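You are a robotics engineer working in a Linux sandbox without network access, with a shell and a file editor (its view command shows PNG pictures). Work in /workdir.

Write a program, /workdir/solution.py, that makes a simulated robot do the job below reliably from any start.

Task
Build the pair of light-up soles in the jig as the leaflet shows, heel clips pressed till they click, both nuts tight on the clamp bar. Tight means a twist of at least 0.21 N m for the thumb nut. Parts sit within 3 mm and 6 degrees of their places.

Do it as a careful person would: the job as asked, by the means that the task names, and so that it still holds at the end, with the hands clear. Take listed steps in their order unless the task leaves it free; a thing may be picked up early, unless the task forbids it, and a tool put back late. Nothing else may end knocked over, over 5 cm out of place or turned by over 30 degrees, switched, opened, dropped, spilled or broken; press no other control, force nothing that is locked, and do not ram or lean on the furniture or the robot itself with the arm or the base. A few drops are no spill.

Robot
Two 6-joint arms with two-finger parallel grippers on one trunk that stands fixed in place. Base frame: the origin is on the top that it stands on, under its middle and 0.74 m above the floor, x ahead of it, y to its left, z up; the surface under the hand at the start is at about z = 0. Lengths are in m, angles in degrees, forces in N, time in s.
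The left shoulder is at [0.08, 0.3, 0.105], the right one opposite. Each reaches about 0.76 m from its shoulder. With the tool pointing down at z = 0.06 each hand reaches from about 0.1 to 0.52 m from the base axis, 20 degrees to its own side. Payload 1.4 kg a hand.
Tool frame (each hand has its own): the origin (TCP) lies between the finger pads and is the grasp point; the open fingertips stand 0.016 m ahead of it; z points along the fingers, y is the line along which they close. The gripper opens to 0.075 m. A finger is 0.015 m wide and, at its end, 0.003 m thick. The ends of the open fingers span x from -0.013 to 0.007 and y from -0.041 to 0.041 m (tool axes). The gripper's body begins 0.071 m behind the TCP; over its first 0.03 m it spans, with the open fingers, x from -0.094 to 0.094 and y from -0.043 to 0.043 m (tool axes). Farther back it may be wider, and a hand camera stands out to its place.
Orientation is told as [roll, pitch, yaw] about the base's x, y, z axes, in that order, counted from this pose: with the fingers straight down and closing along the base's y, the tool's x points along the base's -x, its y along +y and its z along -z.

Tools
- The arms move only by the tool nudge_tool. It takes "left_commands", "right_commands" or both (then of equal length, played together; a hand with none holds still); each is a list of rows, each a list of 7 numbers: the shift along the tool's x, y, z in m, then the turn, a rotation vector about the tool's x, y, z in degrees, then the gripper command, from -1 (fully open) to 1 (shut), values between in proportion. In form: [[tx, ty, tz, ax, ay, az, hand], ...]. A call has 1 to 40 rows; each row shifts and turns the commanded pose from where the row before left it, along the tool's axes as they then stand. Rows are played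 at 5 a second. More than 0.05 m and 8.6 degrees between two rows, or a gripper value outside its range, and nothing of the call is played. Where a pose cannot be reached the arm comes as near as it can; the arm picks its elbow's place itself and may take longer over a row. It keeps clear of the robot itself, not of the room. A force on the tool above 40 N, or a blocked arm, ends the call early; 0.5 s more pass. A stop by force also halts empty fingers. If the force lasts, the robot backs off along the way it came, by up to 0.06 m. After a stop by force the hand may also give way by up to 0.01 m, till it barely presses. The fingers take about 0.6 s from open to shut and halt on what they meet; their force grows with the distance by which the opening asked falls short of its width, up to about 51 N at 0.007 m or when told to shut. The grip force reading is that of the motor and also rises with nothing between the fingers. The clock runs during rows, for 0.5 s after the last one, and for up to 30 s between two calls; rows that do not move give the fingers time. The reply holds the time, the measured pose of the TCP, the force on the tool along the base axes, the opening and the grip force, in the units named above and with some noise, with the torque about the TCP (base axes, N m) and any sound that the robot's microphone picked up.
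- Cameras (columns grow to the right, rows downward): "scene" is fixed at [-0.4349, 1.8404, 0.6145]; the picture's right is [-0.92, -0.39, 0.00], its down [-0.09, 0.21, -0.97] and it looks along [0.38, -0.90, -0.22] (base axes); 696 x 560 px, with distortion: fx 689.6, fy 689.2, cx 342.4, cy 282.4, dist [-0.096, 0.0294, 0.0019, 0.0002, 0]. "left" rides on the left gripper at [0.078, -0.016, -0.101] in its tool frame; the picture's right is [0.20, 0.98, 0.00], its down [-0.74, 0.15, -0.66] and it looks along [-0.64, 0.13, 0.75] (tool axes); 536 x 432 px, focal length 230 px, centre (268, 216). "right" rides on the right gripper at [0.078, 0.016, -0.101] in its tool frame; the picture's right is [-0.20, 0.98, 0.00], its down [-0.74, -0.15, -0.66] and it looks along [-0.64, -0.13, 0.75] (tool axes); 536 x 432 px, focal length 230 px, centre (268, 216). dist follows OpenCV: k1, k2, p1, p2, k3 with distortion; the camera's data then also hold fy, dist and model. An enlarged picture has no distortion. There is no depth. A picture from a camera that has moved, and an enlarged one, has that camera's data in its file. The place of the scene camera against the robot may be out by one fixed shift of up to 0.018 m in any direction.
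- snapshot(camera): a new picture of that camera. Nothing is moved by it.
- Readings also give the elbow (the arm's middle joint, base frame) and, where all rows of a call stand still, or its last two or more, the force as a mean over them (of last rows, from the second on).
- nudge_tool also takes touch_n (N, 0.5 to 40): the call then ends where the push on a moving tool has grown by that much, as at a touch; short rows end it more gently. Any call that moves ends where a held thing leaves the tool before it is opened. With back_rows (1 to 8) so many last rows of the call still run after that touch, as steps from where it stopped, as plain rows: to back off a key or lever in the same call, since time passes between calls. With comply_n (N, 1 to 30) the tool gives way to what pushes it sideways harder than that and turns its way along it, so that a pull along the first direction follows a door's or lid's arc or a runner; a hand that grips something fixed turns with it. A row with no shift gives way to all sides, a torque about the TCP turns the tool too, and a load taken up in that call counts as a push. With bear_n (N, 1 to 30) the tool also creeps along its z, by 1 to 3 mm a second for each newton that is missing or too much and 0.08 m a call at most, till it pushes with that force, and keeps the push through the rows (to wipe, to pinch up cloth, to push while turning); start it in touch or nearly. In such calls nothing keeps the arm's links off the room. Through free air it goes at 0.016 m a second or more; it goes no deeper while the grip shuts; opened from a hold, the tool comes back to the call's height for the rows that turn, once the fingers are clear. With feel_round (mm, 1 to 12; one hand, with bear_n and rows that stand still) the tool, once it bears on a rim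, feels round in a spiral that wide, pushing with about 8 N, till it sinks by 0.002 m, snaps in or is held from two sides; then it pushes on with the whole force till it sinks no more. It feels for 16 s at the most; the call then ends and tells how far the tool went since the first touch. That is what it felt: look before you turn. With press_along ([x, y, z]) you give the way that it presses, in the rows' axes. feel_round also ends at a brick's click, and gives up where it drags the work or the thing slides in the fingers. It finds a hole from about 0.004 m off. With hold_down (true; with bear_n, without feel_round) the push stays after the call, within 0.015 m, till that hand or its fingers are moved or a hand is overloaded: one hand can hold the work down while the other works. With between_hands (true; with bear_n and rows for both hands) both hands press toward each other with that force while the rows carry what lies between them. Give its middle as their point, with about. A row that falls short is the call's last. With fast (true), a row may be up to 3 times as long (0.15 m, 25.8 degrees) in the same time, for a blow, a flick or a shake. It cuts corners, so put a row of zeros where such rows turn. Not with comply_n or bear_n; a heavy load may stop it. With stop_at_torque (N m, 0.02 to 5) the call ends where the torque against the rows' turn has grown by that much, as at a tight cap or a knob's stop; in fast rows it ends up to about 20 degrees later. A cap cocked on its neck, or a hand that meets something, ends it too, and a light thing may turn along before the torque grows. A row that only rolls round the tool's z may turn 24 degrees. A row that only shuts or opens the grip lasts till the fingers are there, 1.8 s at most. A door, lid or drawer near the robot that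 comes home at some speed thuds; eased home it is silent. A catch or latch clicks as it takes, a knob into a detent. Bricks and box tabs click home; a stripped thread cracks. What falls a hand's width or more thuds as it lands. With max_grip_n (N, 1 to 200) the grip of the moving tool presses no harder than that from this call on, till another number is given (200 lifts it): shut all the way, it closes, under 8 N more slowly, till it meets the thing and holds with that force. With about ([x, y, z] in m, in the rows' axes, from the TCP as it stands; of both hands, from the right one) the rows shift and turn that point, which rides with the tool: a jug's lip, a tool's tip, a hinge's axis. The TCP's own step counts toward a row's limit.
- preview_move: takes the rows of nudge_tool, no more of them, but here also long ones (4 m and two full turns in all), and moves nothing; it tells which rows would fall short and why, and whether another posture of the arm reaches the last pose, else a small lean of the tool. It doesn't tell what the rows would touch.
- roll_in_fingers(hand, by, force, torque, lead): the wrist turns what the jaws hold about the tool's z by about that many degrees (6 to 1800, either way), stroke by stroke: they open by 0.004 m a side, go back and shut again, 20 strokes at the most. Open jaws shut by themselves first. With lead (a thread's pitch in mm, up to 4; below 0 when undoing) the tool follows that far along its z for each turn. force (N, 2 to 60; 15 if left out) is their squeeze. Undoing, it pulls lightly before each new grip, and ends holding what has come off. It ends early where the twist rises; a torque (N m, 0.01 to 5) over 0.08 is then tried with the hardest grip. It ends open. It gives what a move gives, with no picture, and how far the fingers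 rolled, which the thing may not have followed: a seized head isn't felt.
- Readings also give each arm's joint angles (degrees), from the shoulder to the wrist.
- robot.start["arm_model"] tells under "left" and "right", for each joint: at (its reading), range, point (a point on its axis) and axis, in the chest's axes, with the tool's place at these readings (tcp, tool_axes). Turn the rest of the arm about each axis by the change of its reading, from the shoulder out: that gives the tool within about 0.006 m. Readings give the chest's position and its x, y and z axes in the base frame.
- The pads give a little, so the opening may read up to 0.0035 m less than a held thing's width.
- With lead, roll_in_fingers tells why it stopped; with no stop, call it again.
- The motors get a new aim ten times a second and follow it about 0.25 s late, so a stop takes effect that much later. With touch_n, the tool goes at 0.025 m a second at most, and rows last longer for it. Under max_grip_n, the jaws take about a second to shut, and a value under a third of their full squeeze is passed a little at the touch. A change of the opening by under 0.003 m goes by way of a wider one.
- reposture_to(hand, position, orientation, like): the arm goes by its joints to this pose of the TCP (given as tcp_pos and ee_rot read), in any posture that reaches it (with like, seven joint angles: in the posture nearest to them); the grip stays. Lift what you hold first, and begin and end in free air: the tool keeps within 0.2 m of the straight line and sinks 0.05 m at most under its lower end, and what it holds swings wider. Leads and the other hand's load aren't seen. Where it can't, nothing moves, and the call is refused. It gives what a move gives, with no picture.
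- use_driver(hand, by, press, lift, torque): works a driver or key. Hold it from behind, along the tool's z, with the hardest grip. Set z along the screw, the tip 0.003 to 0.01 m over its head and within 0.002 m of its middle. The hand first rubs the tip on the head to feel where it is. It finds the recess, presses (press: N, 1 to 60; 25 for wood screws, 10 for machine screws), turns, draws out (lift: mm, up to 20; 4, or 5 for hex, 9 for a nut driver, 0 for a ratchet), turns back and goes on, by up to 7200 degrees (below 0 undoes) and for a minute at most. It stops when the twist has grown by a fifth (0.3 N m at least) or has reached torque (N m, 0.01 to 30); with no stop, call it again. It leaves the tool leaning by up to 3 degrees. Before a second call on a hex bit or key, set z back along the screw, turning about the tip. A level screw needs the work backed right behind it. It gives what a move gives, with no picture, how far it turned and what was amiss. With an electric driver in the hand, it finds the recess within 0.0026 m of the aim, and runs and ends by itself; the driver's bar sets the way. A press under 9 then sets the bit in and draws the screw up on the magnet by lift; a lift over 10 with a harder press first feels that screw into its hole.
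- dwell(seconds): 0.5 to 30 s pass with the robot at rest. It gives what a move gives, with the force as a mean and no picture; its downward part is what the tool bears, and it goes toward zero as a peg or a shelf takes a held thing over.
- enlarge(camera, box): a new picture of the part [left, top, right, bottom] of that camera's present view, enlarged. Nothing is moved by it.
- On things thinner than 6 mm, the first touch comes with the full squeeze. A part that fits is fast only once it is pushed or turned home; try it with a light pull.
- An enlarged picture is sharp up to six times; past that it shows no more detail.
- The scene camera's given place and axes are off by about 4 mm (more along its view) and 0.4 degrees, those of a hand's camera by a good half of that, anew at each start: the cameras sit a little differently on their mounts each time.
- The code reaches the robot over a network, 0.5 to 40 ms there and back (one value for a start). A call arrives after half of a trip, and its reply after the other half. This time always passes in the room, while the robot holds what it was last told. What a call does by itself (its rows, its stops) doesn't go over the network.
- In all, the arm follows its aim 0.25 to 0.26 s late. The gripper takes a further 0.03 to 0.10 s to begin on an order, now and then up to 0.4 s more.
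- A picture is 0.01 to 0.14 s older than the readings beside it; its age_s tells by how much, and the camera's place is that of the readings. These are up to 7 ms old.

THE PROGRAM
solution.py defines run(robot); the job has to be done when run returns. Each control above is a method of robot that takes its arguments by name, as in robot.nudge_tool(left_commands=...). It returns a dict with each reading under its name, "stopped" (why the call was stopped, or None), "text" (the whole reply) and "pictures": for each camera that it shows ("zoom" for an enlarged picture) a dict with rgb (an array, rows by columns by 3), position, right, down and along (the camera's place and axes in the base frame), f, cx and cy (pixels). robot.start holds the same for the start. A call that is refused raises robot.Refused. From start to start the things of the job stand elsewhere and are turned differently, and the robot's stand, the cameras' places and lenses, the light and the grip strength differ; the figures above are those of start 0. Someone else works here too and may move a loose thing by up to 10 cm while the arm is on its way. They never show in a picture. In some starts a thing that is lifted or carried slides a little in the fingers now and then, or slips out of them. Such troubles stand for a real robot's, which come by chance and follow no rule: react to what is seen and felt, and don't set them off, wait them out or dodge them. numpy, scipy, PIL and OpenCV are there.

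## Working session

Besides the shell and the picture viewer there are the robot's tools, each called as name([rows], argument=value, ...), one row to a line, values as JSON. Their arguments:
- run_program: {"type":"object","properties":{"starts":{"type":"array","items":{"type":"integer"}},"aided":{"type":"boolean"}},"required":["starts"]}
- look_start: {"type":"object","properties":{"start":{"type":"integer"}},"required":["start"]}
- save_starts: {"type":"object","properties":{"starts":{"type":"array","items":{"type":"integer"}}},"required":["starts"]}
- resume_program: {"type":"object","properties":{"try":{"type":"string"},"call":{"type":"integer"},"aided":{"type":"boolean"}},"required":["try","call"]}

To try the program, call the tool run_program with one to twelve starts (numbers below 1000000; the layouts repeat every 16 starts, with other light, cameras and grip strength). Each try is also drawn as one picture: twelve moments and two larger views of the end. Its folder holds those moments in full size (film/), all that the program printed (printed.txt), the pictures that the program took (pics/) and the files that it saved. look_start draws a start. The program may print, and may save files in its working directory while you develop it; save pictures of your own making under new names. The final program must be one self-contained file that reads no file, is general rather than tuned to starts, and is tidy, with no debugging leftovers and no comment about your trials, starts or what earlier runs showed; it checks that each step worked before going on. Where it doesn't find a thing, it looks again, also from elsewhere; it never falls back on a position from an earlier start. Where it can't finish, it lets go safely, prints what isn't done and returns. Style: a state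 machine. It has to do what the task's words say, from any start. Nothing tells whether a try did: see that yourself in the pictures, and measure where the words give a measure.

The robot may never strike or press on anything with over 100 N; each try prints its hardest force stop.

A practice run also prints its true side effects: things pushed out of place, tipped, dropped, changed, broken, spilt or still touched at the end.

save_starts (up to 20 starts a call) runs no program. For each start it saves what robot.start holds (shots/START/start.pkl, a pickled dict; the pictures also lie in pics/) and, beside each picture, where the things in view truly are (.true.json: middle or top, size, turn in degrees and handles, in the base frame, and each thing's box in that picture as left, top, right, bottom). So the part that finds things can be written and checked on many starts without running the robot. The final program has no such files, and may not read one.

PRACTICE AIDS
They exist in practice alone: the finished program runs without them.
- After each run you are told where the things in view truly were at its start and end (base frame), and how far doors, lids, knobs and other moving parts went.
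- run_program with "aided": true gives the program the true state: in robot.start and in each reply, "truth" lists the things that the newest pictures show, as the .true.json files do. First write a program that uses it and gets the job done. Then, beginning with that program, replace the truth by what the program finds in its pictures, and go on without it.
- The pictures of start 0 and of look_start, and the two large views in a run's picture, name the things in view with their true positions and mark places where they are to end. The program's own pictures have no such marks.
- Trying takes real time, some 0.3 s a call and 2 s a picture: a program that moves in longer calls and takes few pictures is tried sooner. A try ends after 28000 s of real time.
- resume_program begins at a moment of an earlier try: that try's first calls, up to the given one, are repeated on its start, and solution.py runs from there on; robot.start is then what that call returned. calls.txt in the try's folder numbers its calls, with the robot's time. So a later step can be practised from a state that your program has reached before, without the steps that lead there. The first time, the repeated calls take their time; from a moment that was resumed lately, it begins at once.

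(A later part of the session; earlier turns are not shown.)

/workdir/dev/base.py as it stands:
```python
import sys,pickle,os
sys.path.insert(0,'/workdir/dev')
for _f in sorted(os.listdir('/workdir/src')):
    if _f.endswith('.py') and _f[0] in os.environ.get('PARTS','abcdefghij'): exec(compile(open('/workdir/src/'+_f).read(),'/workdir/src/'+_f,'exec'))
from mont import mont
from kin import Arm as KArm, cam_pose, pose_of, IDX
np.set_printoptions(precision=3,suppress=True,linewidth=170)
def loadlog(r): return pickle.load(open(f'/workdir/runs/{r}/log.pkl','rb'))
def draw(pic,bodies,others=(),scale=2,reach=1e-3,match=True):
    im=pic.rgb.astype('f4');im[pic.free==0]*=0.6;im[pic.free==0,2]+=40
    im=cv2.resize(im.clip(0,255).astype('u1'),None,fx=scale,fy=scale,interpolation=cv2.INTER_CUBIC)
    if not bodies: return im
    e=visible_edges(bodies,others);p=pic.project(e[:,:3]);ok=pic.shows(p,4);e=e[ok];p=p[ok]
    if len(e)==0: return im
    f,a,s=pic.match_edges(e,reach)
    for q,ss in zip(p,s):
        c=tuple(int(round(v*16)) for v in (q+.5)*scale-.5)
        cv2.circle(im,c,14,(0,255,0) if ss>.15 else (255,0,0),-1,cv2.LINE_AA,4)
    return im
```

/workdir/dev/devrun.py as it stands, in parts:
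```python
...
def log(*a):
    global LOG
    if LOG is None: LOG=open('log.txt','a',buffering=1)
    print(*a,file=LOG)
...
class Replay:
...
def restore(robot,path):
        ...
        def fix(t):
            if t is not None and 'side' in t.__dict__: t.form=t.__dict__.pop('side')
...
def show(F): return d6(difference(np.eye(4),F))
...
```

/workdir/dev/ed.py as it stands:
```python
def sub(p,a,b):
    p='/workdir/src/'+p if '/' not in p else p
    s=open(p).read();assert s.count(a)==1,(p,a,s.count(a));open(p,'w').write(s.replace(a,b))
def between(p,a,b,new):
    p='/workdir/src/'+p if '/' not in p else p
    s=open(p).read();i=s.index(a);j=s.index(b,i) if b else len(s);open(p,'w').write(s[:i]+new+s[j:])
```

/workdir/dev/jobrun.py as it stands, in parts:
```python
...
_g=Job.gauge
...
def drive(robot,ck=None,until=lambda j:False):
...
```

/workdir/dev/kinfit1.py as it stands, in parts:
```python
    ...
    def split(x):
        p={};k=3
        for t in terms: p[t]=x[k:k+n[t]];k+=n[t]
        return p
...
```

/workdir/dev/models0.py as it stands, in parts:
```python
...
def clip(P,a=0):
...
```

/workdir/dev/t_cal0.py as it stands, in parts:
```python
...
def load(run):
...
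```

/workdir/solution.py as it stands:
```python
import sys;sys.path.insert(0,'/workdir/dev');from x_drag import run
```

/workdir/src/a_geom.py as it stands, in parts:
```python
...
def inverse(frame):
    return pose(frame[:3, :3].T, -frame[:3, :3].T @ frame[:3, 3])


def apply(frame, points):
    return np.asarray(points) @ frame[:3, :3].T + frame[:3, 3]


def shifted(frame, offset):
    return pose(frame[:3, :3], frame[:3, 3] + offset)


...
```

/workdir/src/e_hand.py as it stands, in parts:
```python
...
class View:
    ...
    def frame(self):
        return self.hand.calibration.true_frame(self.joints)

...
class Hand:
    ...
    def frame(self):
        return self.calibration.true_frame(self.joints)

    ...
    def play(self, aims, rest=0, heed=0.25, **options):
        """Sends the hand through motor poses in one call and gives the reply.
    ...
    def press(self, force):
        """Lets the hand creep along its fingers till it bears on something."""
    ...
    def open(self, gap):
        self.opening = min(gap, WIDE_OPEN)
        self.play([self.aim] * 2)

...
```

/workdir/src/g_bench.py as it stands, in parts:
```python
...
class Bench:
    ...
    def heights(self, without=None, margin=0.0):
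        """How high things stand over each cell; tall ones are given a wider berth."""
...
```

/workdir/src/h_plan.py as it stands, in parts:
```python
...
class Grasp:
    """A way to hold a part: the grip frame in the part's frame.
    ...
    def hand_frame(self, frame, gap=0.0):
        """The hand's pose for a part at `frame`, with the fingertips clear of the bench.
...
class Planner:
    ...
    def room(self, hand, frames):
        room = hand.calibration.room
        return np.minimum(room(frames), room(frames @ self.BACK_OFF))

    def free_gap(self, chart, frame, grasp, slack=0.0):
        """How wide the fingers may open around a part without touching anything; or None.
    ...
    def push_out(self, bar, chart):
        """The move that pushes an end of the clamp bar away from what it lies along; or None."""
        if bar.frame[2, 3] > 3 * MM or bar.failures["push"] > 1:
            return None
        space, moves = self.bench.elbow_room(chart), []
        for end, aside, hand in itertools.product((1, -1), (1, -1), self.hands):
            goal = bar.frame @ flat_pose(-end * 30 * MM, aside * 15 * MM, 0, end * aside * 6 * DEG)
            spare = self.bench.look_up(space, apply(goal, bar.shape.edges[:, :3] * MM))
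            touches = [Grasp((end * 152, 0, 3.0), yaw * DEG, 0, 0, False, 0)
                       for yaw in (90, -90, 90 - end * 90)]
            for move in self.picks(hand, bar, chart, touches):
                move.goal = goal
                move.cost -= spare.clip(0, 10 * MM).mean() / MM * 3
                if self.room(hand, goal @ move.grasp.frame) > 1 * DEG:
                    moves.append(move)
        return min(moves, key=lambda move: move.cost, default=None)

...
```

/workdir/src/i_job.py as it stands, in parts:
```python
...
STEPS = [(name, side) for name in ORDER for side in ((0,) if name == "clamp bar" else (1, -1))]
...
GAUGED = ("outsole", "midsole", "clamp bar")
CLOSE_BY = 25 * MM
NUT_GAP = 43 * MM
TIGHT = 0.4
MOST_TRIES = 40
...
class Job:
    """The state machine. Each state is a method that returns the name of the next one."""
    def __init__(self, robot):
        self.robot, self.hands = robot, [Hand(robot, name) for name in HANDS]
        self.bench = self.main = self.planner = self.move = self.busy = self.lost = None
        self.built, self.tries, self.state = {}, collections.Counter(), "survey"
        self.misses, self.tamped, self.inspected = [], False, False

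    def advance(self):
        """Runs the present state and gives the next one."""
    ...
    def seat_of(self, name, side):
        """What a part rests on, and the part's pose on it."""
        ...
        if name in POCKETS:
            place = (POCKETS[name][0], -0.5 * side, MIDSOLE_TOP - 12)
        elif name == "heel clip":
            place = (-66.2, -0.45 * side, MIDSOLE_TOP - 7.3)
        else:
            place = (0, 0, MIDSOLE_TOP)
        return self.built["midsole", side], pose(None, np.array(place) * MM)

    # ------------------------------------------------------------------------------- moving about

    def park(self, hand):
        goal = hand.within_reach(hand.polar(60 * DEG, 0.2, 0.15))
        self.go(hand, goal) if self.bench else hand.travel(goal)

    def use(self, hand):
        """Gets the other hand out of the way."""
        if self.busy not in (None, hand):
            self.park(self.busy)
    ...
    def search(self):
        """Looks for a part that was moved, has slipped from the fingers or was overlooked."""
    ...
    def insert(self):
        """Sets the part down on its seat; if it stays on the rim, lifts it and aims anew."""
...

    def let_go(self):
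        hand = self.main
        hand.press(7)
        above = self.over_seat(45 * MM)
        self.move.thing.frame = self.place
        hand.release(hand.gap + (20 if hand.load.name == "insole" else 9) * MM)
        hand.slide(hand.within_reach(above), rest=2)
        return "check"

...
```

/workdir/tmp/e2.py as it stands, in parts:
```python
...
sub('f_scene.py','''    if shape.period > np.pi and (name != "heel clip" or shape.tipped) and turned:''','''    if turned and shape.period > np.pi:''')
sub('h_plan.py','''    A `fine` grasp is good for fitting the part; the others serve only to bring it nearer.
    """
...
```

run_program(starts=[144,139,137,135])

```text
start 144: the program ran to its end; ended at 268 s after 178 calls; force stops 0; side effects: none; picture: runs/050_start144/film.png
truly, at the start (base frame, m): lilac outsole middle [0.305, -0.354, 0.006], turned -86.0 degrees; white midsole middle [0.184, 0.166, 0.012], turned -92.0 degrees; light module middle [0.473, 0.02, 0.006], turned -175.0 degrees; arch shank middle [0.345, 0.146, 0.006], turned -118.0 degrees; gel pad middle [0.519, 0.146, 0.006], turned 153.0 degrees; pink insole middle [0.256, 0.271, 0.02], turned -98.0 degrees; lilac outsole middle [0.305, 0.054, 0.006], turned -93.0 degrees; white midsole middle [0.244, -0.461, 0.012], turned -93.0 degrees; light module middle [0.423, -0.654, 0.006], turned 19.0 degrees; arch shank middle [0.455, -0.421, 0.006], turned -66.0 degrees; gel pad middle [0.478, -0.483, 0.006], turned 105.0 degrees; pink insole middle [0.289, -0.556, 0.02], turned -90.0 degrees; clamp bar middle [0.476, -0.164, 0.006], turned -88.0 degrees; heel clip middle [0.617, 0.19, 0.01], turned -173.0 degrees; thumb nut middle [0.395, 0.238, 0.008], turned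 -64.0 degrees; heel clip middle [0.376, -0.463, 0.01], turned 93.0 degrees
truly, at the end (base frame, m): lilac outsole middle [0.305, -0.354, 0.006], turned -86.0 degrees; white midsole middle [0.184, 0.166, 0.012], turned -92.0 degrees; light module middle [0.473, 0.02, 0.006], turned -175.0 degrees; arch shank middle [0.345, 0.146, 0.006], turned -118.0 degrees; gel pad middle [0.519, 0.146, 0.006], turned 153.0 degrees; pink insole middle [0.256, 0.271, 0.02], turned -98.0 degrees; lilac outsole middle [0.305, 0.054, 0.006], turned -93.0 degrees; white midsole middle [0.244, -0.461, 0.012], turned -93.0 degrees; light module middle [0.423, -0.654, 0.006], turned 19.0 degrees; arch shank middle [0.455, -0.421, 0.006], turned -66.0 degrees; gel pad middle [0.478, -0.483, 0.006], turned 105.0 degrees; pink insole middle [0.289, -0.556, 0.02], turned -90.0 degrees; clamp bar middle [0.364, -0.15, 0.046], turned -90.0 degrees; heel clip middle [0.617, 0.19, 0.01], turned -173.0 degrees; thumb nut middle [0.395, 0.238, 0.008], turned -64.0 degrees; heel clip middle [0.376, -0.463, 0.01], turned 93.0 degrees
  plan [145.04 -15.16   0.     0.     0.    92.01] True 0.0
SHOVED
  plan [127.05 -14.04   0.     0.     0.    92.6 ] False 0.0
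SHOVED
  plan [123.8  -13.94   0.     0.     0.    91.83] False 9.0
grip: the fingers missed the clamp bar
  plan [122.18 -13.12   0.     0.     0.    91.9 ] push 0.0
  plan [129.11   9.12   0.     0.     0.    94.68] True 0.0
Both soles are built and clamped.

start 139: the program ran to its end; ended at 270 s after 175 calls; force stops 0; side effects: none; picture: runs/050_start139/film.png
truly, at the start (base frame, m): lilac outsole middle [0.236, 0.099, 0.006], turned -93.0 degrees; white midsole middle [0.368, 0.628, 0.012], turned -93.0 degrees; light module middle [0.492, 0.783, 0.006], turned -66.0 degrees; arch shank middle [0.487, 0.434, 0.006], turned -112.0 degrees; gel pad middle [0.18, 0.666, 0.006], turned -110.0 degrees; pink insole middle [0.317, 0.72, 0.02], turned -90.0 degrees; lilac outsole middle [0.305, 0.504, 0.006], turned -93.0 degrees; white midsole middle [0.21, -0.029, 0.012], turned -92.0 degrees; light module middle [0.391, -0.038, 0.006], turned 151.0 degrees; arch shank middle [0.408, 0.028, 0.006], turned -69.0 degrees; gel pad middle [0.536, 0.026, 0.006], turned -103.0 degrees; pink insole middle [0.305, -0.154, 0.02], turned -109.0 degrees; clamp bar middle [0.48, 0.214, 0.006], turned -89.0 degrees; heel clip middle [0.549, 0.631, 0.01], turned -13.0 degrees; thumb nut middle [0.509, 0.497, 0.008], turned 93.0 degrees; heel clip middle [0.533, -0.22, 0.01], turned 63.0 degrees
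truly, at the end (base frame, m): lilac outsole middle [0.236, 0.099, 0.006], turned -93.0 degrees; white midsole middle [0.368, 0.628, 0.012], turned -93.0 degrees; light module middle [0.492, 0.783, 0.006], turned -66.0 degrees; arch shank middle [0.487, 0.434, 0.006], turned -112.0 degrees; gel pad middle [0.18, 0.666, 0.006], turned -110.0 degrees; pink insole middle [0.317, 0.72, 0.02], turned -90.0 degrees; lilac outsole middle [0.305, 0.504, 0.006], turned -93.0 degrees; white midsole middle [0.21, -0.029, 0.012], turned -92.0 degrees; gel pad middle [0.536, 0.026, 0.006], turned -103.0 degrees; pink insole middle [0.305, -0.154, 0.02], turned -109.0 degrees; clamp bar middle [0.365, 0.3, 0.046], turned 90.0 degrees; heel clip middle [0.549, 0.631, 0.01], turned -13.0 degrees; thumb nut middle [0.509, 0.497, 0.008], turned 93.0 degrees; heel clip middle [0.533, -0.22, 0.01], turned 63.0 degrees; thumb nut middle [0.547, -0.064, 0.008], turned -45.0 degrees; insole rest middle [0.317, 0.719, 0.009], turned -90.0 degrees
  plan [149.1  -86.48   0.     0.     0.    90.99] True 0.0
SHOVED
  plan [126.45 -85.31   0.     0.     0.    90.75] False 0.0
SHOVED
  plan [122.15 -84.77   0.     0.     0.    90.79] False 0.0
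  plan [ 123.56 -264.61    0.     -0.     -0.   -105.27] True 0.0
Both soles are built and clamped.

start 137: the program ran to its end; ended at 257 s after 171 calls; force stops 0; side effects: none; picture: runs/050_start137/film.png
truly, at the start (base frame, m): lilac outsole middle [0.203, -0.335, 0.006], turned 89.0 degrees; white midsole middle [0.251, 0.162, 0.012], turned -89.0 degrees; light module middle [0.486, 0.112, 0.006], turned -129.0 degrees; arch shank middle [0.409, 0.114, 0.006], turned -72.0 degrees; gel pad middle [0.218, 0.35, 0.006], turned -72.0 degrees; pink insole middle [0.267, 0.256, 0.02], turned -91.0 degrees; lilac outsole middle [0.226, 0.059, 0.006], turned -89.0 degrees; white midsole middle [0.227, -0.467, 0.012], turned -96.0 degrees; light module middle [0.376, -0.358, 0.006], turned 0.0 degrees; arch shank middle [0.392, -0.437, 0.006], turned -76.0 degrees; gel pad middle [0.319, -0.597, 0.006], turned -17.0 degrees; pink insole middle [0.184, -0.569, 0.02], turned -91.0 degrees; clamp bar middle [0.427, -0.16, 0.006], turned 87.0 degrees; heel clip middle [0.525, 0.192, 0.01], turned 77.0 degrees; thumb nut middle [0.617, 0.058, 0.008], turned -162.0 degrees; heel clip middle [0.491, -0.469, 0.01], turned 30.0 degrees
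truly, at the end (base frame, m): lilac outsole middle [0.203, -0.335, 0.006], turned 89.0 degrees; white midsole middle [0.251, 0.162, 0.012], turned -89.0 degrees; light module middle [0.486, 0.112, 0.006], turned -129.0 degrees; arch shank middle [0.409, 0.114, 0.006], turned -72.0 degrees; gel pad middle [0.218, 0.35, 0.006], turned -72.0 degrees; pink insole middle [0.267, 0.256, 0.02], turned -91.0 degrees; lilac outsole middle [0.226, 0.059, 0.006], turned -89.0 degrees; white midsole middle [0.227, -0.467, 0.012], turned -96.0 degrees; light module middle [0.376, -0.358, 0.006], turned 0.0 degrees; arch shank middle [0.392, -0.437, 0.006], turned -76.0 degrees; gel pad middle [0.319, -0.597, 0.006], turned -17.0 degrees; pink insole middle [0.184, -0.569, 0.02], turned -91.0 degrees; clamp bar middle [0.315, -0.151, 0.046], turned 90.0 degrees; heel clip middle [0.525, 0.192, 0.01], turned 77.0 degrees; heel clip middle [0.491, -0.469, 0.01], turned 30.0 degrees; thumb nut middle [0.506, -0.551, 0.008], turned 140.0 degrees
  plan [146.15  -9.82   0.     0.     0.    86.85] True 0.0
SHOVED
  plan [126.65  -9.64   0.     0.     0.    86.75] False 0.0
SHOVED
  plan [124.01  -9.31   0.     0.     0.    87.94] push 0.0
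  plan [129.1   15.63   0.     0.     0.    92.55] True 0.0
Both soles are built and clamped.

start 135: the program ran to its end; ended at 265 s after 171 calls; force stops 0; side effects: none; picture: runs/050_start135/film.png
truly, at the start (base frame, m): lilac outsole middle [0.254, -0.354, 0.006], turned -86.0 degrees; white midsole middle [0.245, 0.164, 0.012], turned -89.0 degrees; light module middle [0.421, 0.001, 0.006], turned 5.0 degrees; arch shank middle [0.471, 0.07, 0.006], turned -98.0 degrees; gel pad middle [0.441, 0.228, 0.006], turned -169.0 degrees; pink insole middle [0.255, 0.256, 0.02], turned -90.0 degrees; lilac outsole middle [0.255, 0.054, 0.006], turned -93.0 degrees; white midsole middle [0.277, -0.46, 0.012], turned -89.0 degrees; light module middle [0.368, -0.587, 0.006], turned 51.0 degrees; arch shank middle [0.403, -0.354, 0.006], turned -105.0 degrees; gel pad middle [0.404, -0.484, 0.006], turned -91.0 degrees; pink insole middle [0.196, -0.588, 0.02], turned -61.0 degrees; clamp bar middle [0.428, -0.18, 0.006], turned -88.0 degrees; heel clip middle [0.454, 0.381, 0.01], turned -109.0 degrees; thumb nut middle [0.579, 0.109, 0.008], turned -65.0 degrees; heel clip middle [0.477, -0.555, 0.01], turned 83.0 degrees
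truly, at the end (base frame, m): lilac outsole middle [0.254, -0.354, 0.006], turned -86.0 degrees; white midsole middle [0.245, 0.164, 0.012], turned -89.0 degrees; light module middle [0.421, 0.001, 0.006], turned 5.0 degrees; arch shank middle [0.471, 0.07, 0.006], turned -98.0 degrees; gel pad middle [0.441, 0.228, 0.006], turned -169.0 degrees; pink insole middle [0.255, 0.256, 0.02], turned -90.0 degrees; lilac outsole middle [0.255, 0.054, 0.006], turned -93.0 degrees; white midsole middle [0.277, -0.46, 0.012], turned -89.0 degrees; light module middle [0.368, -0.587, 0.006], turned 51.0 degrees; arch shank middle [0.403, -0.354, 0.006], turned -105.0 degrees; gel pad middle [0.404, -0.484, 0.006], turned -91.0 degrees; pink insole middle [0.196, -0.588, 0.02], turned -61.0 degrees; clamp bar middle [0.316, -0.15, 0.046], turned 90.0 degrees; heel clip middle [0.454, 0.381, 0.01], turned -109.0 degrees; thumb nut middle [0.579, 0.109, 0.008], turned -65.0 degrees; heel clip middle [0.477, -0.555, 0.01], turned 83.0 degrees
  plan [147.34 -29.35   0.     0.     0.    92.42] True 0.0
SHOVED
  plan [127.84 -29.63   0.     0.     0.    91.94] True 0.0
SHOVED
  plan [123.78 -29.54   0.     0.     0.    91.88] push 0.0
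  plan [129.91 -53.4    0.     0.     0.    87.14] True 0.0
Both soles are built and clamped.
```

```bash
cd /workdir; ls runs/050_start144 | grep choose; grep -n "def restore" -A12 dev/devrun.py; cat > tmp/w2.py <<'EOF'
import sys;sys.path.insert(0,'/workdir/dev')
from jobrun import *
import glob
cks=sorted(glob.glob('/workdir/runs/050_start144/ck_*_choose.pkl'))
class R:
    Refused=Exception
    def preview_move(s,**k): return {'text':''}
for ck in cks[2:4]:
    n=int(ck.split('_')[-2]);robot,j=restore(Replay('050_start144',n),ck)
    for h in j.hands: h.robot=R()
    bar=[t for t in j.bench.things if t.name=='clamp bar'][0];p=j.planner;chart=j.bench.heights(without=bar)
    print(ck,show(bar.frame))
    for end in(1,-1):
        for yaw in (90,-90,90-end*90):
            g=Grasp((end*152,0,3.),yaw*DEG,0,0,False,0)
            print(end,yaw,[round(float(p.room(h,g.hand_frame(bar.frame)))/DEG) for h in p.hands],p.free_gap(chart,bar.frame,g))
EOF
python3 tmp/w2.py
```

```text
ck_110_choose.pkl
ck_120_choose.pkl
ck_129_choose.pkl
ck_140_choose.pkl
ck_149_choose.pkl
ck_177_choose.pkl
62:def restore(robot,path):
63-    with (gzip.open if open(path,'rb').read(2)==b'\x1f\x8b' else open)(path,'rb') as f:
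64-        r=Counting(robot,pickle.load(f))
65-        class U(pickle.Unpickler):
66-            def persistent_load(s,k): return r if k=='robot' else None if k=='none' else SHAPES[tuple(k)]
67-        j=U(f).load()
68-        def fix(t):
69-            if t is not None and 'side' in t.__dict__: t.form=t.__dict__.pop('side')
70-        if getattr(j,'bench',None):
71-            for t in j.bench.things+[j.lost]: fix(t)
72-            for t in j.bench.things:
73-                if 'slices' not in t.shape.__dict__: t.shape=jig_shape(()if len(j.built)>1 else (-1,) if j.built else (1,-1))
74-        return r,j
/workdir/runs/050_start144/ck_129_choose.pkl [ 468.64 -161.38    0.      0.      0.     92.22]
1 90 [-25, -18] 0.018000000000000002
1 -90 [-180, -180] 0.012
1 0 [-180, -9] 0.008
-1 90 [-61, -180] None
-1 -90 [11, -180] None
-1 180 [17, -180] None
/workdir/runs/050_start144/ck_140_choose.pkl [ 467.01 -160.57    0.      0.      0.     92.3 ]
1 90 [-25, -18] 0.012
1 -90 [-180, -180] 0.008
1 0 [-180, -9] 0.008
-1 90 [-61, -180] 0.008
-1 -90 [11, -180] 0.008
-1 180 [17, -180] None
```

```bash
cd /workdir; cat > tmp/e1.py <<'EOF'
import sys;sys.path.insert(0,'/workdir/dev')
from ed import sub,between
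sub('h_plan.py','''            touches = [Grasp((end * 152, 0, 3.0), yaw * DEG, 0, 0, False, 0)
                       for yaw in (90, -90, 90 - end * 90)]
''','''            touches = [Grasp((end * 152, y, 4.0), yaw * DEG, lean * DEG, 0, False, aside * y / 4)
                       for yaw in (90, -90, 90 - end * 90) for lean in (0, 16) for y in (0, 5, -5)]
''')
EOF
python3 tmp/e1.py; cat >> tmp/w2.py <<'EOF'
    m=p.push_out(bar,chart);print('->',m and (m.hand.name,show(m.grasp.frame),show(m.goal)))
EOF
python3 tmp/w2.py | grep -e '->'; python3 dev/lint.py; grep -n "except" src/*.py; grep -h CRASH runs/040*/printed.txt; grep -h "'clamp bar'" runs/04[89]*/log.txt runs/050*/log.txt | grep -E "== (insert|let_go)" | paste - - | cut -c1-120
```

```text
-> ('right', array([152.  ,   5.  ,   4.02, -12.56, -12.56, -89.36]), array([ 484.79, -190.77,    0.  ,    0.  ,    0.  ,   86.22]))
-> ('right', array([152.  ,   0.  ,   4.02, -12.56, -12.56, -89.36]), array([ 483.2 , -189.94,    0.  ,    0.  ,    0.  ,   86.3 ]))
unused def run
src/i_job.py:61:        except (Trouble, self.robot.Refused) as trouble:
src/i_job.py:292:        except Trouble:
src/i_job.py:625:        except Trouble:
src/i_job.py:702:            except (Trouble, self.robot.Refused):
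CRASH inspect ('thumb nut', 1) ValueError('need at least one array to concatenate')
CRASH inspect ('thumb nut', 1) ValueError('need at least one array to concatenate')
CRASH inspect ('outsole', 1) ValueError('need at least one array to concatenate')
== insert ('clamp bar', 0) [959] t=1431 	== let_go ('clamp bar', 0) [968] t=1448 
== insert ('clamp bar', 0) [940] t=1291 	== let_go ('clamp bar', 0) [953] t=1314 
== insert ('clamp bar', 0) [318] t=493 	== let_go ('clamp bar', 0) [324] t=502 
== insert ('clamp bar', 0) [361] t=544 	== let_go ('clamp bar', 0) [368] t=554 
== insert ('clamp bar', 0) [155] t=236 	== let_go ('clamp bar', 0) [164] t=253 
== insert ('clamp bar', 0) [154] t=227 	== let_go ('clamp bar', 0) [164] t=245 
== insert ('clamp bar', 0) [160] t=246 	== let_go ('clamp bar', 0) [167] t=256 
== insert ('clamp bar', 0) [165] t=248 	== let_go ('clamp bar', 0) [171] t=256 
```

```bash
cd /workdir; cat > dev/offst.py <<'EOF'
import re,glob,sys,numpy as np,collections
np.set_printoptions(precision=1,suppress=True,linewidth=200)
D=collections.defaultdict(list);cum=[]
num=lambda s:np.array([float(x) for x in s.split()])
for r in sys.argv[1:]:
  for f in sorted(glob.glob(f'/workdir/runs/{r}*/log.txt')):
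    off={};rel={};st=None
    for l in open(f):
        m=re.match(r"== (\w+) \('([a-z ]+)', (-?\d)\)",l)
        if m: st,key=m[1],(m[2],int(m[3]));continue
        m=re.search(r"'bear_n': 7} rel \[(.*?)\] F \[(.*?)\]",l)
        if m and st=='let_go': rel[key]=np.r_[num(m[1])[[0,1,5]],num(m[2])[:2]]
        m=re.search(r"gauge ([a-z ]+) z0.4 .* step \[(.*?)\]",l)
        if m and st=='check' and m[1]==key[0]: off[key]=num(m[2])[[0,1,5]]
    for k in off:
        if k in rel: D[k[0]].append(np.r_[rel[k],off[k]])
    for s in(1,-1):
        if ('insole',s) in off:
            a,b,c=(off[n,s][:2] for n in('outsole','midsole','insole'));cum.append([*(a+b),*(a+b+c)])
for n in('outsole','midsole','insole'):
    a=np.array(D[n])
    if len(a): print(n,len(a),'held',a[:,:3].mean(0),a[:,:3].std(0),'F',a[:,3:5].mean(0),a[:,3:5].std(0),'lies',a[:,5:].mean(0),a[:,5:].std(0),'moved',(a[:,5:]-a[:,:3]).mean(0),(a[:,5:]-a[:,:3]).std(0));print('   x',np.sort(a[:,5])[::max(1,len(a)//20)]);print('   y',np.sort(a[:,6])[::max(1,len(a)//20)]);print('  dx',np.sort(a[:,5]-a[:,0])[::max(1,len(a)//20)])
c=np.array(cum);print('mid',np.sort(np.hypot(c[:,0],c[:,1]))[::-1][:20]);print('in',np.sort(np.hypot(c[:,2],c[:,3]))[::-1][:30],len(c))
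EOF
python3 dev/offst.py 033 034 037 039 042 043 048
```

```text
outsole 98 held [ 0.1  0.2 -0. ] [0.6 0.4 0.1] F [0.6 0.2] [0.6 0.7] lies [-0.2  0.1 -0. ] [0.6 0.4 0.2] moved [-0.3 -0.1 -0. ] [0.4 0.5 0.1]
   x [-1.4 -1.2 -1.1 -1.  -0.7 -0.7 -0.6 -0.5 -0.5 -0.4 -0.2 -0.2 -0.2 -0.1 -0.1  0.   0.1  0.2  0.3  0.4  0.5  0.6  0.7  0.7  0.9]
   y [-0.7 -0.6 -0.5 -0.4 -0.3 -0.3 -0.3 -0.2 -0.1 -0.1 -0.   0.   0.1  0.1  0.2  0.2  0.3  0.4  0.4  0.4  0.5  0.5  0.6  0.6  0.7]
  dx [-1.8 -1.  -0.9 -0.7 -0.6 -0.5 -0.5 -0.4 -0.4 -0.3 -0.3 -0.3 -0.2 -0.2 -0.2 -0.1 -0.1 -0.  -0.   0.1  0.1  0.2  0.3  0.3  0.5]
midsole 96 held [0.1 0.  0. ] [0.6 0.5 0.1] F [ 0.6 -0.1] [0.6 0.9] lies [-0.1 -0.1  0. ] [0.6 0.4 0.1] moved [-0.2 -0.1  0. ] [0.5 0.5 0.1]
   x [-2.  -1.3 -0.9 -0.8 -0.7 -0.6 -0.6 -0.5 -0.4 -0.2 -0.2 -0.1 -0.1 -0.   0.   0.1  0.1  0.2  0.3  0.4  0.5  0.6  0.7  0.8]
   y [-1.6 -0.7 -0.7 -0.6 -0.5 -0.5 -0.5 -0.4 -0.3 -0.2 -0.2 -0.   0.   0.1  0.1  0.1  0.2  0.2  0.3  0.4  0.4  0.5  0.6  0.7]
  dx [-1.6 -0.9 -0.8 -0.7 -0.6 -0.6 -0.6 -0.5 -0.4 -0.4 -0.4 -0.3 -0.2 -0.2 -0.2 -0.1 -0.1  0.   0.1  0.1  0.2  0.3  0.5  0.6]
insole 91 held [ 0.2  0.1 -0. ] [0.5 0.4 0.1] F [1.  0.2] [0.6 0.7] lies [ 0.1 -0.1  0.1] [0.6 0.8 0.5] moved [-0.1 -0.2  0.1] [0.7 0.9 0.5]
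   x [-1.3 -1.  -0.7 -0.5 -0.5 -0.4 -0.2 -0.1 -0.1  0.   0.1  0.1  0.1  0.2  0.2  0.3  0.4  0.5  0.6  0.6  0.8  0.8  1.1]
   y [-1.8 -1.2 -1.1 -1.  -0.9 -0.8 -0.8 -0.7 -0.6 -0.5 -0.4 -0.3  0.   0.1  0.2  0.3  0.4  0.6  0.9  0.9  1.   1.   1.4]
  dx [-1.9 -1.3 -1.1 -0.9 -0.7 -0.5 -0.5 -0.4 -0.3 -0.2 -0.1 -0.1  0.   0.   0.1  0.2  0.2  0.3  0.4  0.5  0.6  0.6  1.2]
mid [2.3 2.2 2.  2.  1.9 1.9 1.9 1.9 1.8 1.7 1.7 1.6 1.5 1.5 1.5 1.5 1.5 1.4 1.4 1.4]
in [3.3 2.8 2.7 2.5 2.4 2.3 2.3 2.3 2.3 2.3 2.3 2.2 2.2 2.1 2.1 2.1 2.1 2.1 2.1 2.  2.  2.  2.  2.  2.  2.  2.  1.9 1.9 1.9] 91
```

View /workdir/start0/pics/000_scene.png

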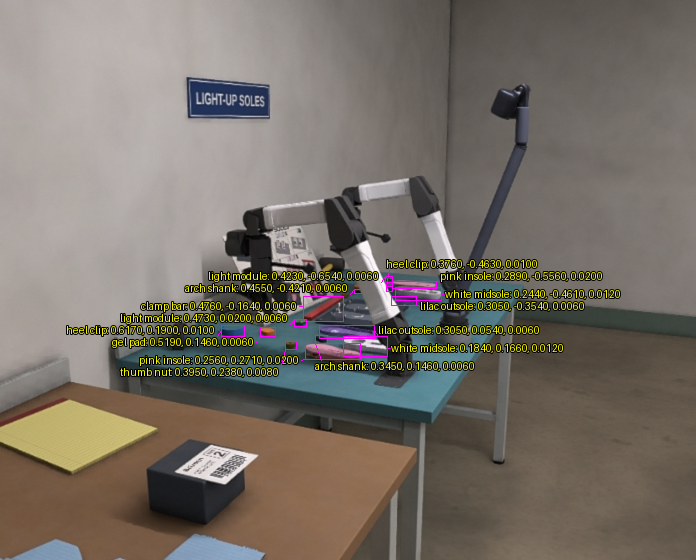

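```bash
cd /workdir; cat > tmp/e1.py <<'EOF'
import sys;sys.path.insert(0,'/workdir/dev')
from ed import sub,between
sub('i_job.py','''    # ------------------------------------------------------------------------------- moving about
''','''    def place_in_jig(self, name, side):
        """The pose of a part when it and all under it lie in the middle of their play."""
        base, seat = self.seat_of(name, side)
        return (base.frame if base is self.bench.jig else self.place_in_jig(base.name, side)) @ seat

    # ------------------------------------------------------------------------------- moving about
''')
sub('i_job.py','''    def let_go(self):
        hand = self.main
        hand.press(7)
''','''    def centre_load(self):
        """Edges the held part, and with it the stack that it is in, to the middle of the play."""
        hand, middle = self.main, self.place_in_jig(*self.step)[:3, 3]
        for _ in range(5):
            miss = (middle - (hand.frame @ hand.hold)[:3, 3]) * [1, 1, 0]
            if np.linalg.norm(miss) < 0.6 * MM:
                return
            hand.play([shifted(hand.aim, miss.clip(-2 * MM, 2 * MM))], rest=1, heed=0)

    def let_go(self):
        hand = self.main
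        hand.press(7)
        if hand.load.name in (*SOLES, "heel clip"):
            self.centre_load()
''')
sub('i_job.py','''        except (Trouble, self.robot.Refused) as trouble:''','''        except self.setbacks as trouble:''')
sub('i_job.py','''            except (Trouble, self.robot.Refused):''','''            except self.setbacks:''')
sub('i_job.py','''        self.misses, self.tamped, self.inspected = [], False, False
''','''        self.misses, self.tamped, self.inspected = [], False, False
        self.setbacks = (Trouble, robot.Refused, ValueError, cv2.error)
''')
EOF
python3 tmp/e1.py; python3 dev/lint.py; cat >> dev/jobrun.py <<'EOF'

def nom(j):
    h=j.main;return show(inverse(j.place_in_jig(*j.step))@h.frame@h.hold)[:3]
_c=Job.centre_load
def _centre(j):
    a=nom(j);n=j.robot.n;_c(j);log('   CENTRE',j.step,a,'->',nom(j),'calls',j.robot.n-n,'F',j.main.force)
Job.centre_load=_centre
_g2=Job.gauge
def _gauge2(j,view,things,doubt,reach,*a):
    r=_g2(j,view,things,doubt,reach,*a)
    if j.state=='check' and things[0] is j.move.thing:
        jig=_g(j,view,[j.bench.jig],[1.5,1.5,.8,.2,.2,.3],3*MM)[1];fix=jig@inverse(j.bench.jig.frame)
        log('   NOM',j.step,show(inverse(fix@j.place_in_jig(*j.step))@r[1])[:2])
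    return r
Job.gauge=_gauge2
EOF
cat > dev/x_two.py <<'EOF'
from jobrun import *
def run(robot):
    base.STEPS[:]=[s for s in base.STEPS if s[0] not in('light module','gel pad','clamp bar','thumb nut')]
    drive(robot)
EOF
echo "import sys;sys.path.insert(0,'/workdir/dev');from x_two import run" > solution.py
```

```text
unused def run
```

run_program(starts=[137,139,143,144])

```text
start 137: the program ran to its end; ended at 691 s after 546 calls; force stops 0; side effects: none; picture: runs/051_start137/film.png
truly, at the start (base frame, m): lilac outsole middle [0.203, -0.335, 0.006], turned 89.0 degrees; white midsole middle [0.251, 0.162, 0.012], turned -89.0 degrees; light module middle [0.486, 0.112, 0.006], turned -129.0 degrees; arch shank middle [0.409, 0.114, 0.006], turned -72.0 degrees; gel pad middle [0.218, 0.35, 0.006], turned -72.0 degrees; pink insole middle [0.267, 0.256, 0.02], turned -91.0 degrees; lilac outsole middle [0.226, 0.059, 0.006], turned -89.0 degrees; white midsole middle [0.227, -0.467, 0.012], turned -96.0 degrees; light module middle [0.376, -0.358, 0.006], turned 0.0 degrees; arch shank middle [0.392, -0.437, 0.006], turned -76.0 degrees; gel pad middle [0.319, -0.597, 0.006], turned -17.0 degrees; pink insole middle [0.184, -0.569, 0.02], turned -91.0 degrees; clamp bar middle [0.427, -0.16, 0.006], turned 87.0 degrees; heel clip middle [0.525, 0.192, 0.01], turned 77.0 degrees; thumb nut middle [0.617, 0.058, 0.008], turned -162.0 degrees; heel clip middle [0.491, -0.469, 0.01], turned 30.0 degrees
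truly, at the end (base frame, m): lilac outsole middle [0.279, -0.095, 0.018], turned -90.0 degrees; white midsole middle [0.278, -0.095, 0.027], turned -90.0 degrees; light module middle [0.486, 0.112, 0.006], turned -129.0 degrees; gel pad middle [0.218, 0.35, 0.006], turned -72.0 degrees; pink insole middle [0.279, -0.096, 0.038], turned -89.0 degrees; lilac outsole middle [0.279, -0.204, 0.018], turned -90.0 degrees; white midsole middle [0.278, -0.204, 0.027], turned -90.0 degrees; light module middle [0.376, -0.358, 0.006], turned 0.0 degrees; gel pad middle [0.319, -0.597, 0.006], turned -17.0 degrees; pink insole middle [0.278, -0.204, 0.038], turned -90.0 degrees; clamp bar middle [0.427, -0.16, 0.006], turned 87.0 degrees; heel clip middle [0.211, -0.096, 0.038], turned -90.0 degrees; heel clip middle [0.212, -0.203, 0.038], turned -90.0 degrees; thumb nut middle [0.506, -0.551, 0.008], turned 140.0 degrees; insole rest middle [0.184, -0.568, 0.009], turned -91.0 degrees; insole rest middle [0.267, 0.255, 0.009], turned -91.0 degrees
Both soles are built and clamped.

start 139: the program ran to its end; ended at 676 s after 471 calls; force stops 0; side effects: none; picture: runs/051_start139/film.png
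truly, at the start (base frame, m): lilac outsole middle [0.236, 0.099, 0.006], turned -93.0 degrees; white midsole middle [0.368, 0.628, 0.012], turned -93.0 degrees; light module middle [0.492, 0.783, 0.006], turned -66.0 degrees; arch shank middle [0.487, 0.434, 0.006], turned -112.0 degrees; gel pad middle [0.18, 0.666, 0.006], turned -110.0 degrees; pink insole middle [0.317, 0.72, 0.02], turned -90.0 degrees; lilac outsole middle [0.305, 0.504, 0.006], turned -93.0 degrees; white midsole middle [0.21, -0.029, 0.012], turned -92.0 degrees; light module middle [0.391, -0.038, 0.006], turned 151.0 degrees; arch shank middle [0.408, 0.028, 0.006], turned -69.0 degrees; gel pad middle [0.536, 0.026, 0.006], turned -103.0 degrees; pink insole middle [0.305, -0.154, 0.02], turned -109.0 degrees; clamp bar middle [0.48, 0.214, 0.006], turned -89.0 degrees; heel clip middle [0.549, 0.631, 0.01], turned -13.0 degrees; thumb nut middle [0.509, 0.497, 0.008], turned 93.0 degrees; heel clip middle [0.533, -0.22, 0.01], turned 63.0 degrees
truly, at the end (base frame, m): lilac outsole middle [0.33, 0.355, 0.018], turned -90.0 degrees; white midsole middle [0.329, 0.355, 0.027], turned -90.0 degrees; light module middle [0.492, 0.783, 0.006], turned -66.0 degrees; gel pad middle [0.18, 0.666, 0.006], turned -110.0 degrees; pink insole middle [0.329, 0.354, 0.038], turned -90.0 degrees; lilac outsole middle [0.329, 0.246, 0.018], turned -91.0 degrees; white midsole middle [0.329, 0.246, 0.027], turned -91.0 degrees; gel pad middle [0.536, 0.026, 0.006], turned -103.0 degrees; pink insole middle [0.33, 0.246, 0.038], turned -91.0 degrees; clamp bar middle [0.48, 0.214, 0.006], turned -89.0 degrees; heel clip middle [0.263, 0.354, 0.038], turned -89.0 degrees; thumb nut middle [0.509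, 0.497, 0.008], turned 93.0 degrees; heel clip middle [0.262, 0.247, 0.038], turned -89.0 degrees; thumb nut middle [0.547, -0.064, 0.008], turned -45.0 degrees; insole rest middle [0.317, 0.719, 0.009], turned -90.0 degrees; insole rest middle [0.305, -0.153, 0.009], turned -109.0 degrees
fit: the outsole has slipped from the left hand
Both soles are built and clamped.

start 143: the program ran to its end; ended at 715 s after 565 calls; force stops 0; side effects: none; picture: runs/051_start143/film.png
truly, at the start (base frame, m): lilac outsole middle [0.255, -0.354, 0.006], turned -86.0 degrees; white midsole middle [0.194, 0.171, 0.012], turned -95.0 degrees; light module middle [0.332, 0.219, 0.006], turned -146.0 degrees; arch shank middle [0.38, 0.1, 0.006], turned -66.0 degrees; gel pad middle [0.421, 0.166, 0.006], turned -107.0 degrees; pink insole middle [0.199, 0.272, 0.02], turned -89.0 degrees; lilac outsole middle [0.255, 0.054, 0.006], turned -93.0 degrees; white midsole middle [0.25, -0.457, 0.012], turned -88.0 degrees; light module middle [0.383, -0.347, 0.006], turned -94.0 degrees; arch shank middle [0.405, -0.459, 0.006], turned -103.0 degrees; gel pad middle [0.402, -0.536, 0.006], turned 152.0 degrees; pink insole middle [0.255, -0.556, 0.02], turned -90.0 degrees; clamp bar middle [0.449, -0.179, 0.006], turned -83.0 degrees; heel clip middle [0.389, 0.391, 0.01], turned 13.0 degrees; thumb nut middle [0.527, 0.3, 0.008], turned -91.0 degrees; heel clip middle [0.517, -0.476, 0.01], turned 89.0 degrees
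truly, at the end (base frame, m): lilac outsole middle [0.279, -0.096, 0.018], turned -90.0 degrees; white midsole middle [0.279, -0.096, 0.027], turned -90.0 degrees; light module middle [0.332, 0.219, 0.006], turned -146.0 degrees; gel pad middle [0.421, 0.166, 0.006], turned -107.0 degrees; pink insole middle [0.28, -0.095, 0.038], turned -90.0 degrees; lilac outsole middle [0.279, -0.204, 0.018], turned -90.0 degrees; white midsole middle [0.279, -0.205, 0.027], turned -90.0 degrees; light module middle [0.383, -0.347, 0.006], turned -94.0 degrees; gel pad middle [0.402, -0.536, 0.006], turned 152.0 degrees; pink insole middle [0.279, -0.206, 0.038], turned -91.0 degrees; clamp bar middle [0.449, -0.179, 0.006], turned -83.0 degrees; heel clip middle [0.213, -0.204, 0.038], turned -91.0 degrees; thumb nut middle [0.527, 0.3, 0.008], turned -91.0 degrees; heel clip middle [0.213, -0.097, 0.038], turned -91.0 degrees; thumb nut middle [0.256, -0.632, 0.008], turned -84.0 degrees; insole rest middle [0.255, -0.555, 0.009], turned -90.0 degrees
Both soles are built and clamped.

start 144: the program ran to its end; ended at 708 s after 563 calls; force stops 0; side effects: none; picture: runs/051_start144/film.png
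truly, at the start (base frame, m): lilac outsole middle [0.305, -0.354, 0.006], turned -86.0 degrees; white midsole middle [0.184, 0.166, 0.012], turned -92.0 degrees; light module middle [0.473, 0.02, 0.006], turned -175.0 degrees; arch shank middle [0.345, 0.146, 0.006], turned -118.0 degrees; gel pad middle [0.519, 0.146, 0.006], turned 153.0 degrees; pink insole middle [0.256, 0.271, 0.02], turned -98.0 degrees; lilac outsole middle [0.305, 0.054, 0.006], turned -93.0 degrees; white midsole middle [0.244, -0.461, 0.012], turned -93.0 degrees; light module middle [0.423, -0.654, 0.006], turned 19.0 degrees; arch shank middle [0.455, -0.421, 0.006], turned -66.0 degrees; gel pad middle [0.478, -0.483, 0.006], turned 105.0 degrees; pink insole middle [0.289, -0.556, 0.02], turned -90.0 degrees; clamp bar middle [0.476, -0.164, 0.006], turned -88.0 degrees; heel clip middle [0.617, 0.19, 0.01], turned -173.0 degrees; thumb nut middle [0.395, 0.238, 0.008], turned -64.0 degrees; heel clip middle [0.376, -0.463, 0.01], turned 93.0 degrees
truly, at the end (base frame, m): lilac outsole middle [0.329, -0.096, 0.018], turned -90.0 degrees; white midsole middle [0.329, -0.096, 0.027], turned -90.0 degrees; light module middle [0.473, 0.02, 0.006], turned -175.0 degrees; gel pad middle [0.519, 0.146, 0.006], turned 153.0 degrees; pink insole middle [0.329, -0.096, 0.038], turned -90.0 degrees; white midsole middle [0.33, -0.205, 0.027], turned -90.0 degrees; light module middle [0.423, -0.654, 0.006], turned 19.0 degrees; gel pad middle [0.478, -0.483, 0.006], turned 105.0 degrees; pink insole middle [0.33, -0.204, 0.038], turned -90.0 degrees; clamp bar middle [0.476, -0.164, 0.006], turned -88.0 degrees; heel clip middle [0.263, -0.204, 0.038], turned -91.0 degrees; thumb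 nut middle [0.395, 0.238, 0.008], turned -64.0 degrees; heel clip middle [0.262, -0.097, 0.038], turned -90.0 degrees; thumb nut middle [0.474, -0.34, 0.008], turned -61.0 degrees; insole rest middle [0.289, -0.555, 0.009], turned -90.0 degrees; insole rest middle [0.256, 0.27, 0.009], turned -98.0 degrees
Both soles are built and clamped.
```

```bash
cd /workdir; for f in runs/051*/log.txt; do echo $f; grep -E "CENTRE|NOM|!!" $f | cut -c1-150; done
```

```text
runs/051_start137/log.txt
   CENTRE ('outsole', 1) [-0.41  0.42  0.08] -> [-0.41  0.42  0.08] calls 0 F [0.6 1.  6. ]
   NOM ('outsole', 1) [-0.66  0.11]
   CENTRE ('outsole', -1) [ 0.    1.2  -0.56] -> [ 0.32  0.14 -0.11] calls 2 F [0.8 1.8 7.2]
   NOM ('outsole', -1) [-0.81 -0.13]
   CENTRE ('midsole', 1) [-0.42  0.3   0.04] -> [-0.42  0.3   0.04] calls 0 F [1.8 0.5 6. ]
   NOM ('midsole', 1) [-0.87  0.35]
   CENTRE ('midsole', -1) [ 0.15  0.37 -0.17] -> [ 0.15  0.37 -0.17] calls 0 F [ 0.3 -0.8  6.3]
   NOM ('midsole', -1) [-0.45  0.06]
   NOM ('arch shank', 1) [-1.49 -0.03]
   NOM ('arch shank', -1) [-1.44  0.15]
   CENTRE ('heel clip', 1) [-1.42  1.07 -0.31] -> [-0.38  0.39 -0.49] calls 2 F [-0.2  1.1  7.8]
   NOM ('heel clip', 1) [-2.19  0.26]
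   CENTRE ('heel clip', -1) [-1.02  0.69 -0.56] -> [-0.54  0.15 -0.45] calls 2 F [ 0.7 -0.5  6.7]
   NOM ('heel clip', -1) [-2.13 -0.01]
   CENTRE ('insole', 1) [-2.22  0.26  0.51] -> [-0.22 -0.28  0.22] calls 3 F [-1.7 -0.7  3.7]
   NOM ('insole', 1) [-1.11 -0.84]
   CENTRE ('insole', -1) [-2.09  0.2   1.48] -> [-1.23 -0.49  1.28] calls 5 F [-1.6 -1.5  5.8]
   NOM ('insole', -1) [-2.26  0.65]
!! Both soles are built and clamped.
runs/051_start139/log.txt
!! fit: the outsole has slipped from the left hand
   CENTRE ('outsole', 1) [ 0.56  0.99 -0.92] -> [ 0.87  0.19 -0.59] calls 5 F [ 0.9 -0.3  6.2]
   NOM ('outsole', 1) [0.26 0.29]
   CENTRE ('outsole', -1) [ 0.2  -0.03 -0.65] -> [ 0.2  -0.03 -0.65] calls 0 F [ 0.9 -0.2  6.4]
   NOM ('outsole', -1) [-0.5  0.2]
   CENTRE ('midsole', 1) [ 0.74  0.29 -0.2 ] -> [ 0.75  0.15 -0.16] calls 5 F [1.2 1.1 6.6]
   NOM ('midsole', 1) [0.29 0.52]
   CENTRE ('midsole', -1) [-0.3   0.19 -0.91] -> [-0.3   0.19 -0.91] calls 0 F [ 0.9 -0.5  5.6]
   NOM ('midsole', -1) [-1.38  0.32]
   NOM ('arch shank', 1) [-0.56  0.44]
   NOM ('arch shank', -1) [-1.76  0.64]
   CENTRE ('heel clip', 1) [-0.57  0.28 -1.08] -> [-0.45 -0.17 -1.01] calls 1 F [-1.   0.3  5.8]
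   NOM ('heel clip', 1) [-0.97 -0.04]
   CENTRE ('heel clip', -1) [-1.52  0.6  -1.46] -> [-1.02  0.2  -0.92] calls 5 F [-2.3  1.4  6.9]
   NOM ('heel clip', -1) [-1.77  1.48]
   CENTRE ('insole', 1) [-0.31  1.06 -0.5 ] -> [-0.2   0.34 -0.37] calls 1 F [ 1.8 -0.6  6.6]
   NOM ('insole', 1) [-1.27 -0.05]
   CENTRE ('insole', -1) [-1.15  0.08  0.13] -> [-0.53  0.2  -0.26] calls 5 F [-1.  -0.6  3.2]
   NOM ('insole', -1) [0.02 0.15]
!! Both soles are built and clamped.
runs/051_start143/log.txt
   CENTRE ('outsole', 1) [-0.63 -0.75  0.03] -> [-0.67 -0.57  0.02] calls 5 F [-0.4 -1.4  4.1]
   NOM ('outsole', 1) [-0.75 -0.43]
   CENTRE ('outsole', -1) [-0.69 -0.03  0.33] -> [-0.55 -0.2   0.38] calls 5 F [-0.8 -0.8  5. ]
   NOM ('outsole', -1) [-1.07 -0.15]
   CENTRE ('midsole', 1) [-1.28 -0.45  0.59] -> [-0.88 -0.31  0.92] calls 5 F [-0.9 -1.1  3.6]
   NOM ('midsole', 1) [-0.47 -0.5 ]
   CENTRE ('midsole', -1) [-1.19 -1.56  0.27] -> [-0.45  0.16  0.57] calls 3 F [-0.7 -0.3  0.2]
   NOM ('midsole', -1) [-0.04  0.55]
   NOM ('arch shank', 1) [-0.87 -1.25]
   NOM ('arch shank', -1) [0.09 0.86]
   CENTRE ('heel clip', 1) [-0.42 -1.33 -0.46] -> [-0.93 -0.44  0.03] calls 5 F [-1.4 -1.6  6.2]
   NOM ('heel clip', 1) [-0.86 -0.95]
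   CENTRE ('heel clip', -1) [-0.4   1.37 -0.58] -> [-0.34  0.58 -0.65] calls 5 F [0.8 1.3 7.4]
   NOM ('heel clip', -1) [-0.91  0.76]
   CENTRE ('insole', 1) [-1.88 -0.94  1.04] -> [-0.12  0.24  0.61] calls 4 F [-1.5 -0.5  5. ]
   NOM ('insole', 1) [-0.3   0.62]
   CENTRE ('insole', -1) [-1.22  0.96  1.18] -> [-0.62  0.06  1.15] calls 5 F [-0.9 -0.8  6.2]
   NOM ('insole', -1) [-1.01 -0.47]
!! Both soles are built and clamped.
runs/051_start144/log.txt
   CENTRE ('outsole', 1) [-0.53 -0.42 -0.14] -> [-0.29 -0.51 -0.19] calls 5 F [-0.5  0.   6.1]
   NOM ('outsole', 1) [-1.03 -0.3 ]
   CENTRE ('outsole', -1) [ 0.09 -0.09 -0.46] -> [ 0.09 -0.09 -0.46] calls 0 F [1.1 0.2 5.9]
   NOM ('outsole', -1) [-0.03 -0.71]
   CENTRE ('midsole', 1) [-1.37 -0.38  0.64] -> [-0.84 -0.23  0.69] calls 5 F [-1.7 -0.5  2.8]
   NOM ('midsole', 1) [-1.16 -0.47]
   CENTRE ('midsole', -1) [-0.05 -1.27 -0.56] -> [-0.41 -0.38 -0.55] calls 3 F [-2.2 -0.2  7.2]
   NOM ('midsole', -1) [-0.82 -1.12]
   NOM ('arch shank', 1) [-1.41 -0.93]
   NOM ('arch shank', 1) [-1.45 -0.68]
   NOM ('arch shank', -1) [-0.55 -0.93]
   CENTRE ('heel clip', 1) [-1.38 -0.91 -0.52] -> [-0.87 -0.65 -0.2 ] calls 5 F [-2.3 -1.1  5.7]
   NOM ('heel clip', 1) [-1.48 -0.99]
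   CENTRE ('heel clip', -1) [-0.75 -0.11 -0.62] -> [-0.54 -0.22 -0.52] calls 5 F [-0.1  0.7  6.7]
   NOM ('heel clip', -1) [-0.97 -0.47]
   CENTRE ('insole', 1) [-0.79 -1.03  0.47] -> [-0.5   0.06  0.07] calls 5 F [-1.1 -1.4  5.3]
   NOM ('insole', 1) [-1.19  0.09]
   CENTRE ('insole', -1) [-1.64 -0.73  0.08] -> [ 0.28 -0.14 -0.12] calls 5 F [-0.4 -0.6  5.3]
   NOM ('insole', -1) [0.38 0.46]
!! Both soles are built and clamped.
```

```bash
cd /workdir; cat > tmp/e1.py <<'EOF'
import sys;sys.path.insert(0,'/workdir/dev')
from ed import sub,between
between('i_job.py','    def centre_load(self):','    def let_go(self):','''    def centre_load(self):
        """Edges the held part, and with it the stack that it is in, to the middle of the play."""
        hand = self.main
        middle = apply(self.place_in_jig(*self.step), (WRIST_GIVE, 0, 0))
        hand.press(2)
        for _ in range(6):
            miss = (middle - (hand.frame @ hand.hold)[:3, 3]) * [1, 1, 0]
            if np.linalg.norm(miss) < 0.6 * MM:
                return
            hand.play([shifted(hand.aim, (1.4 * miss).clip(-2 * MM, 2 * MM))], rest=1, heed=0)

''')
sub('i_job.py','''CLOSE_BY = 25 * MM
''','''CLOSE_BY = 25 * MM
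WRIST_GIVE = 0.5 * MM
''')
EOF
python3 tmp/e1.py; python3 dev/lint.py
```

```text
unused def run
```

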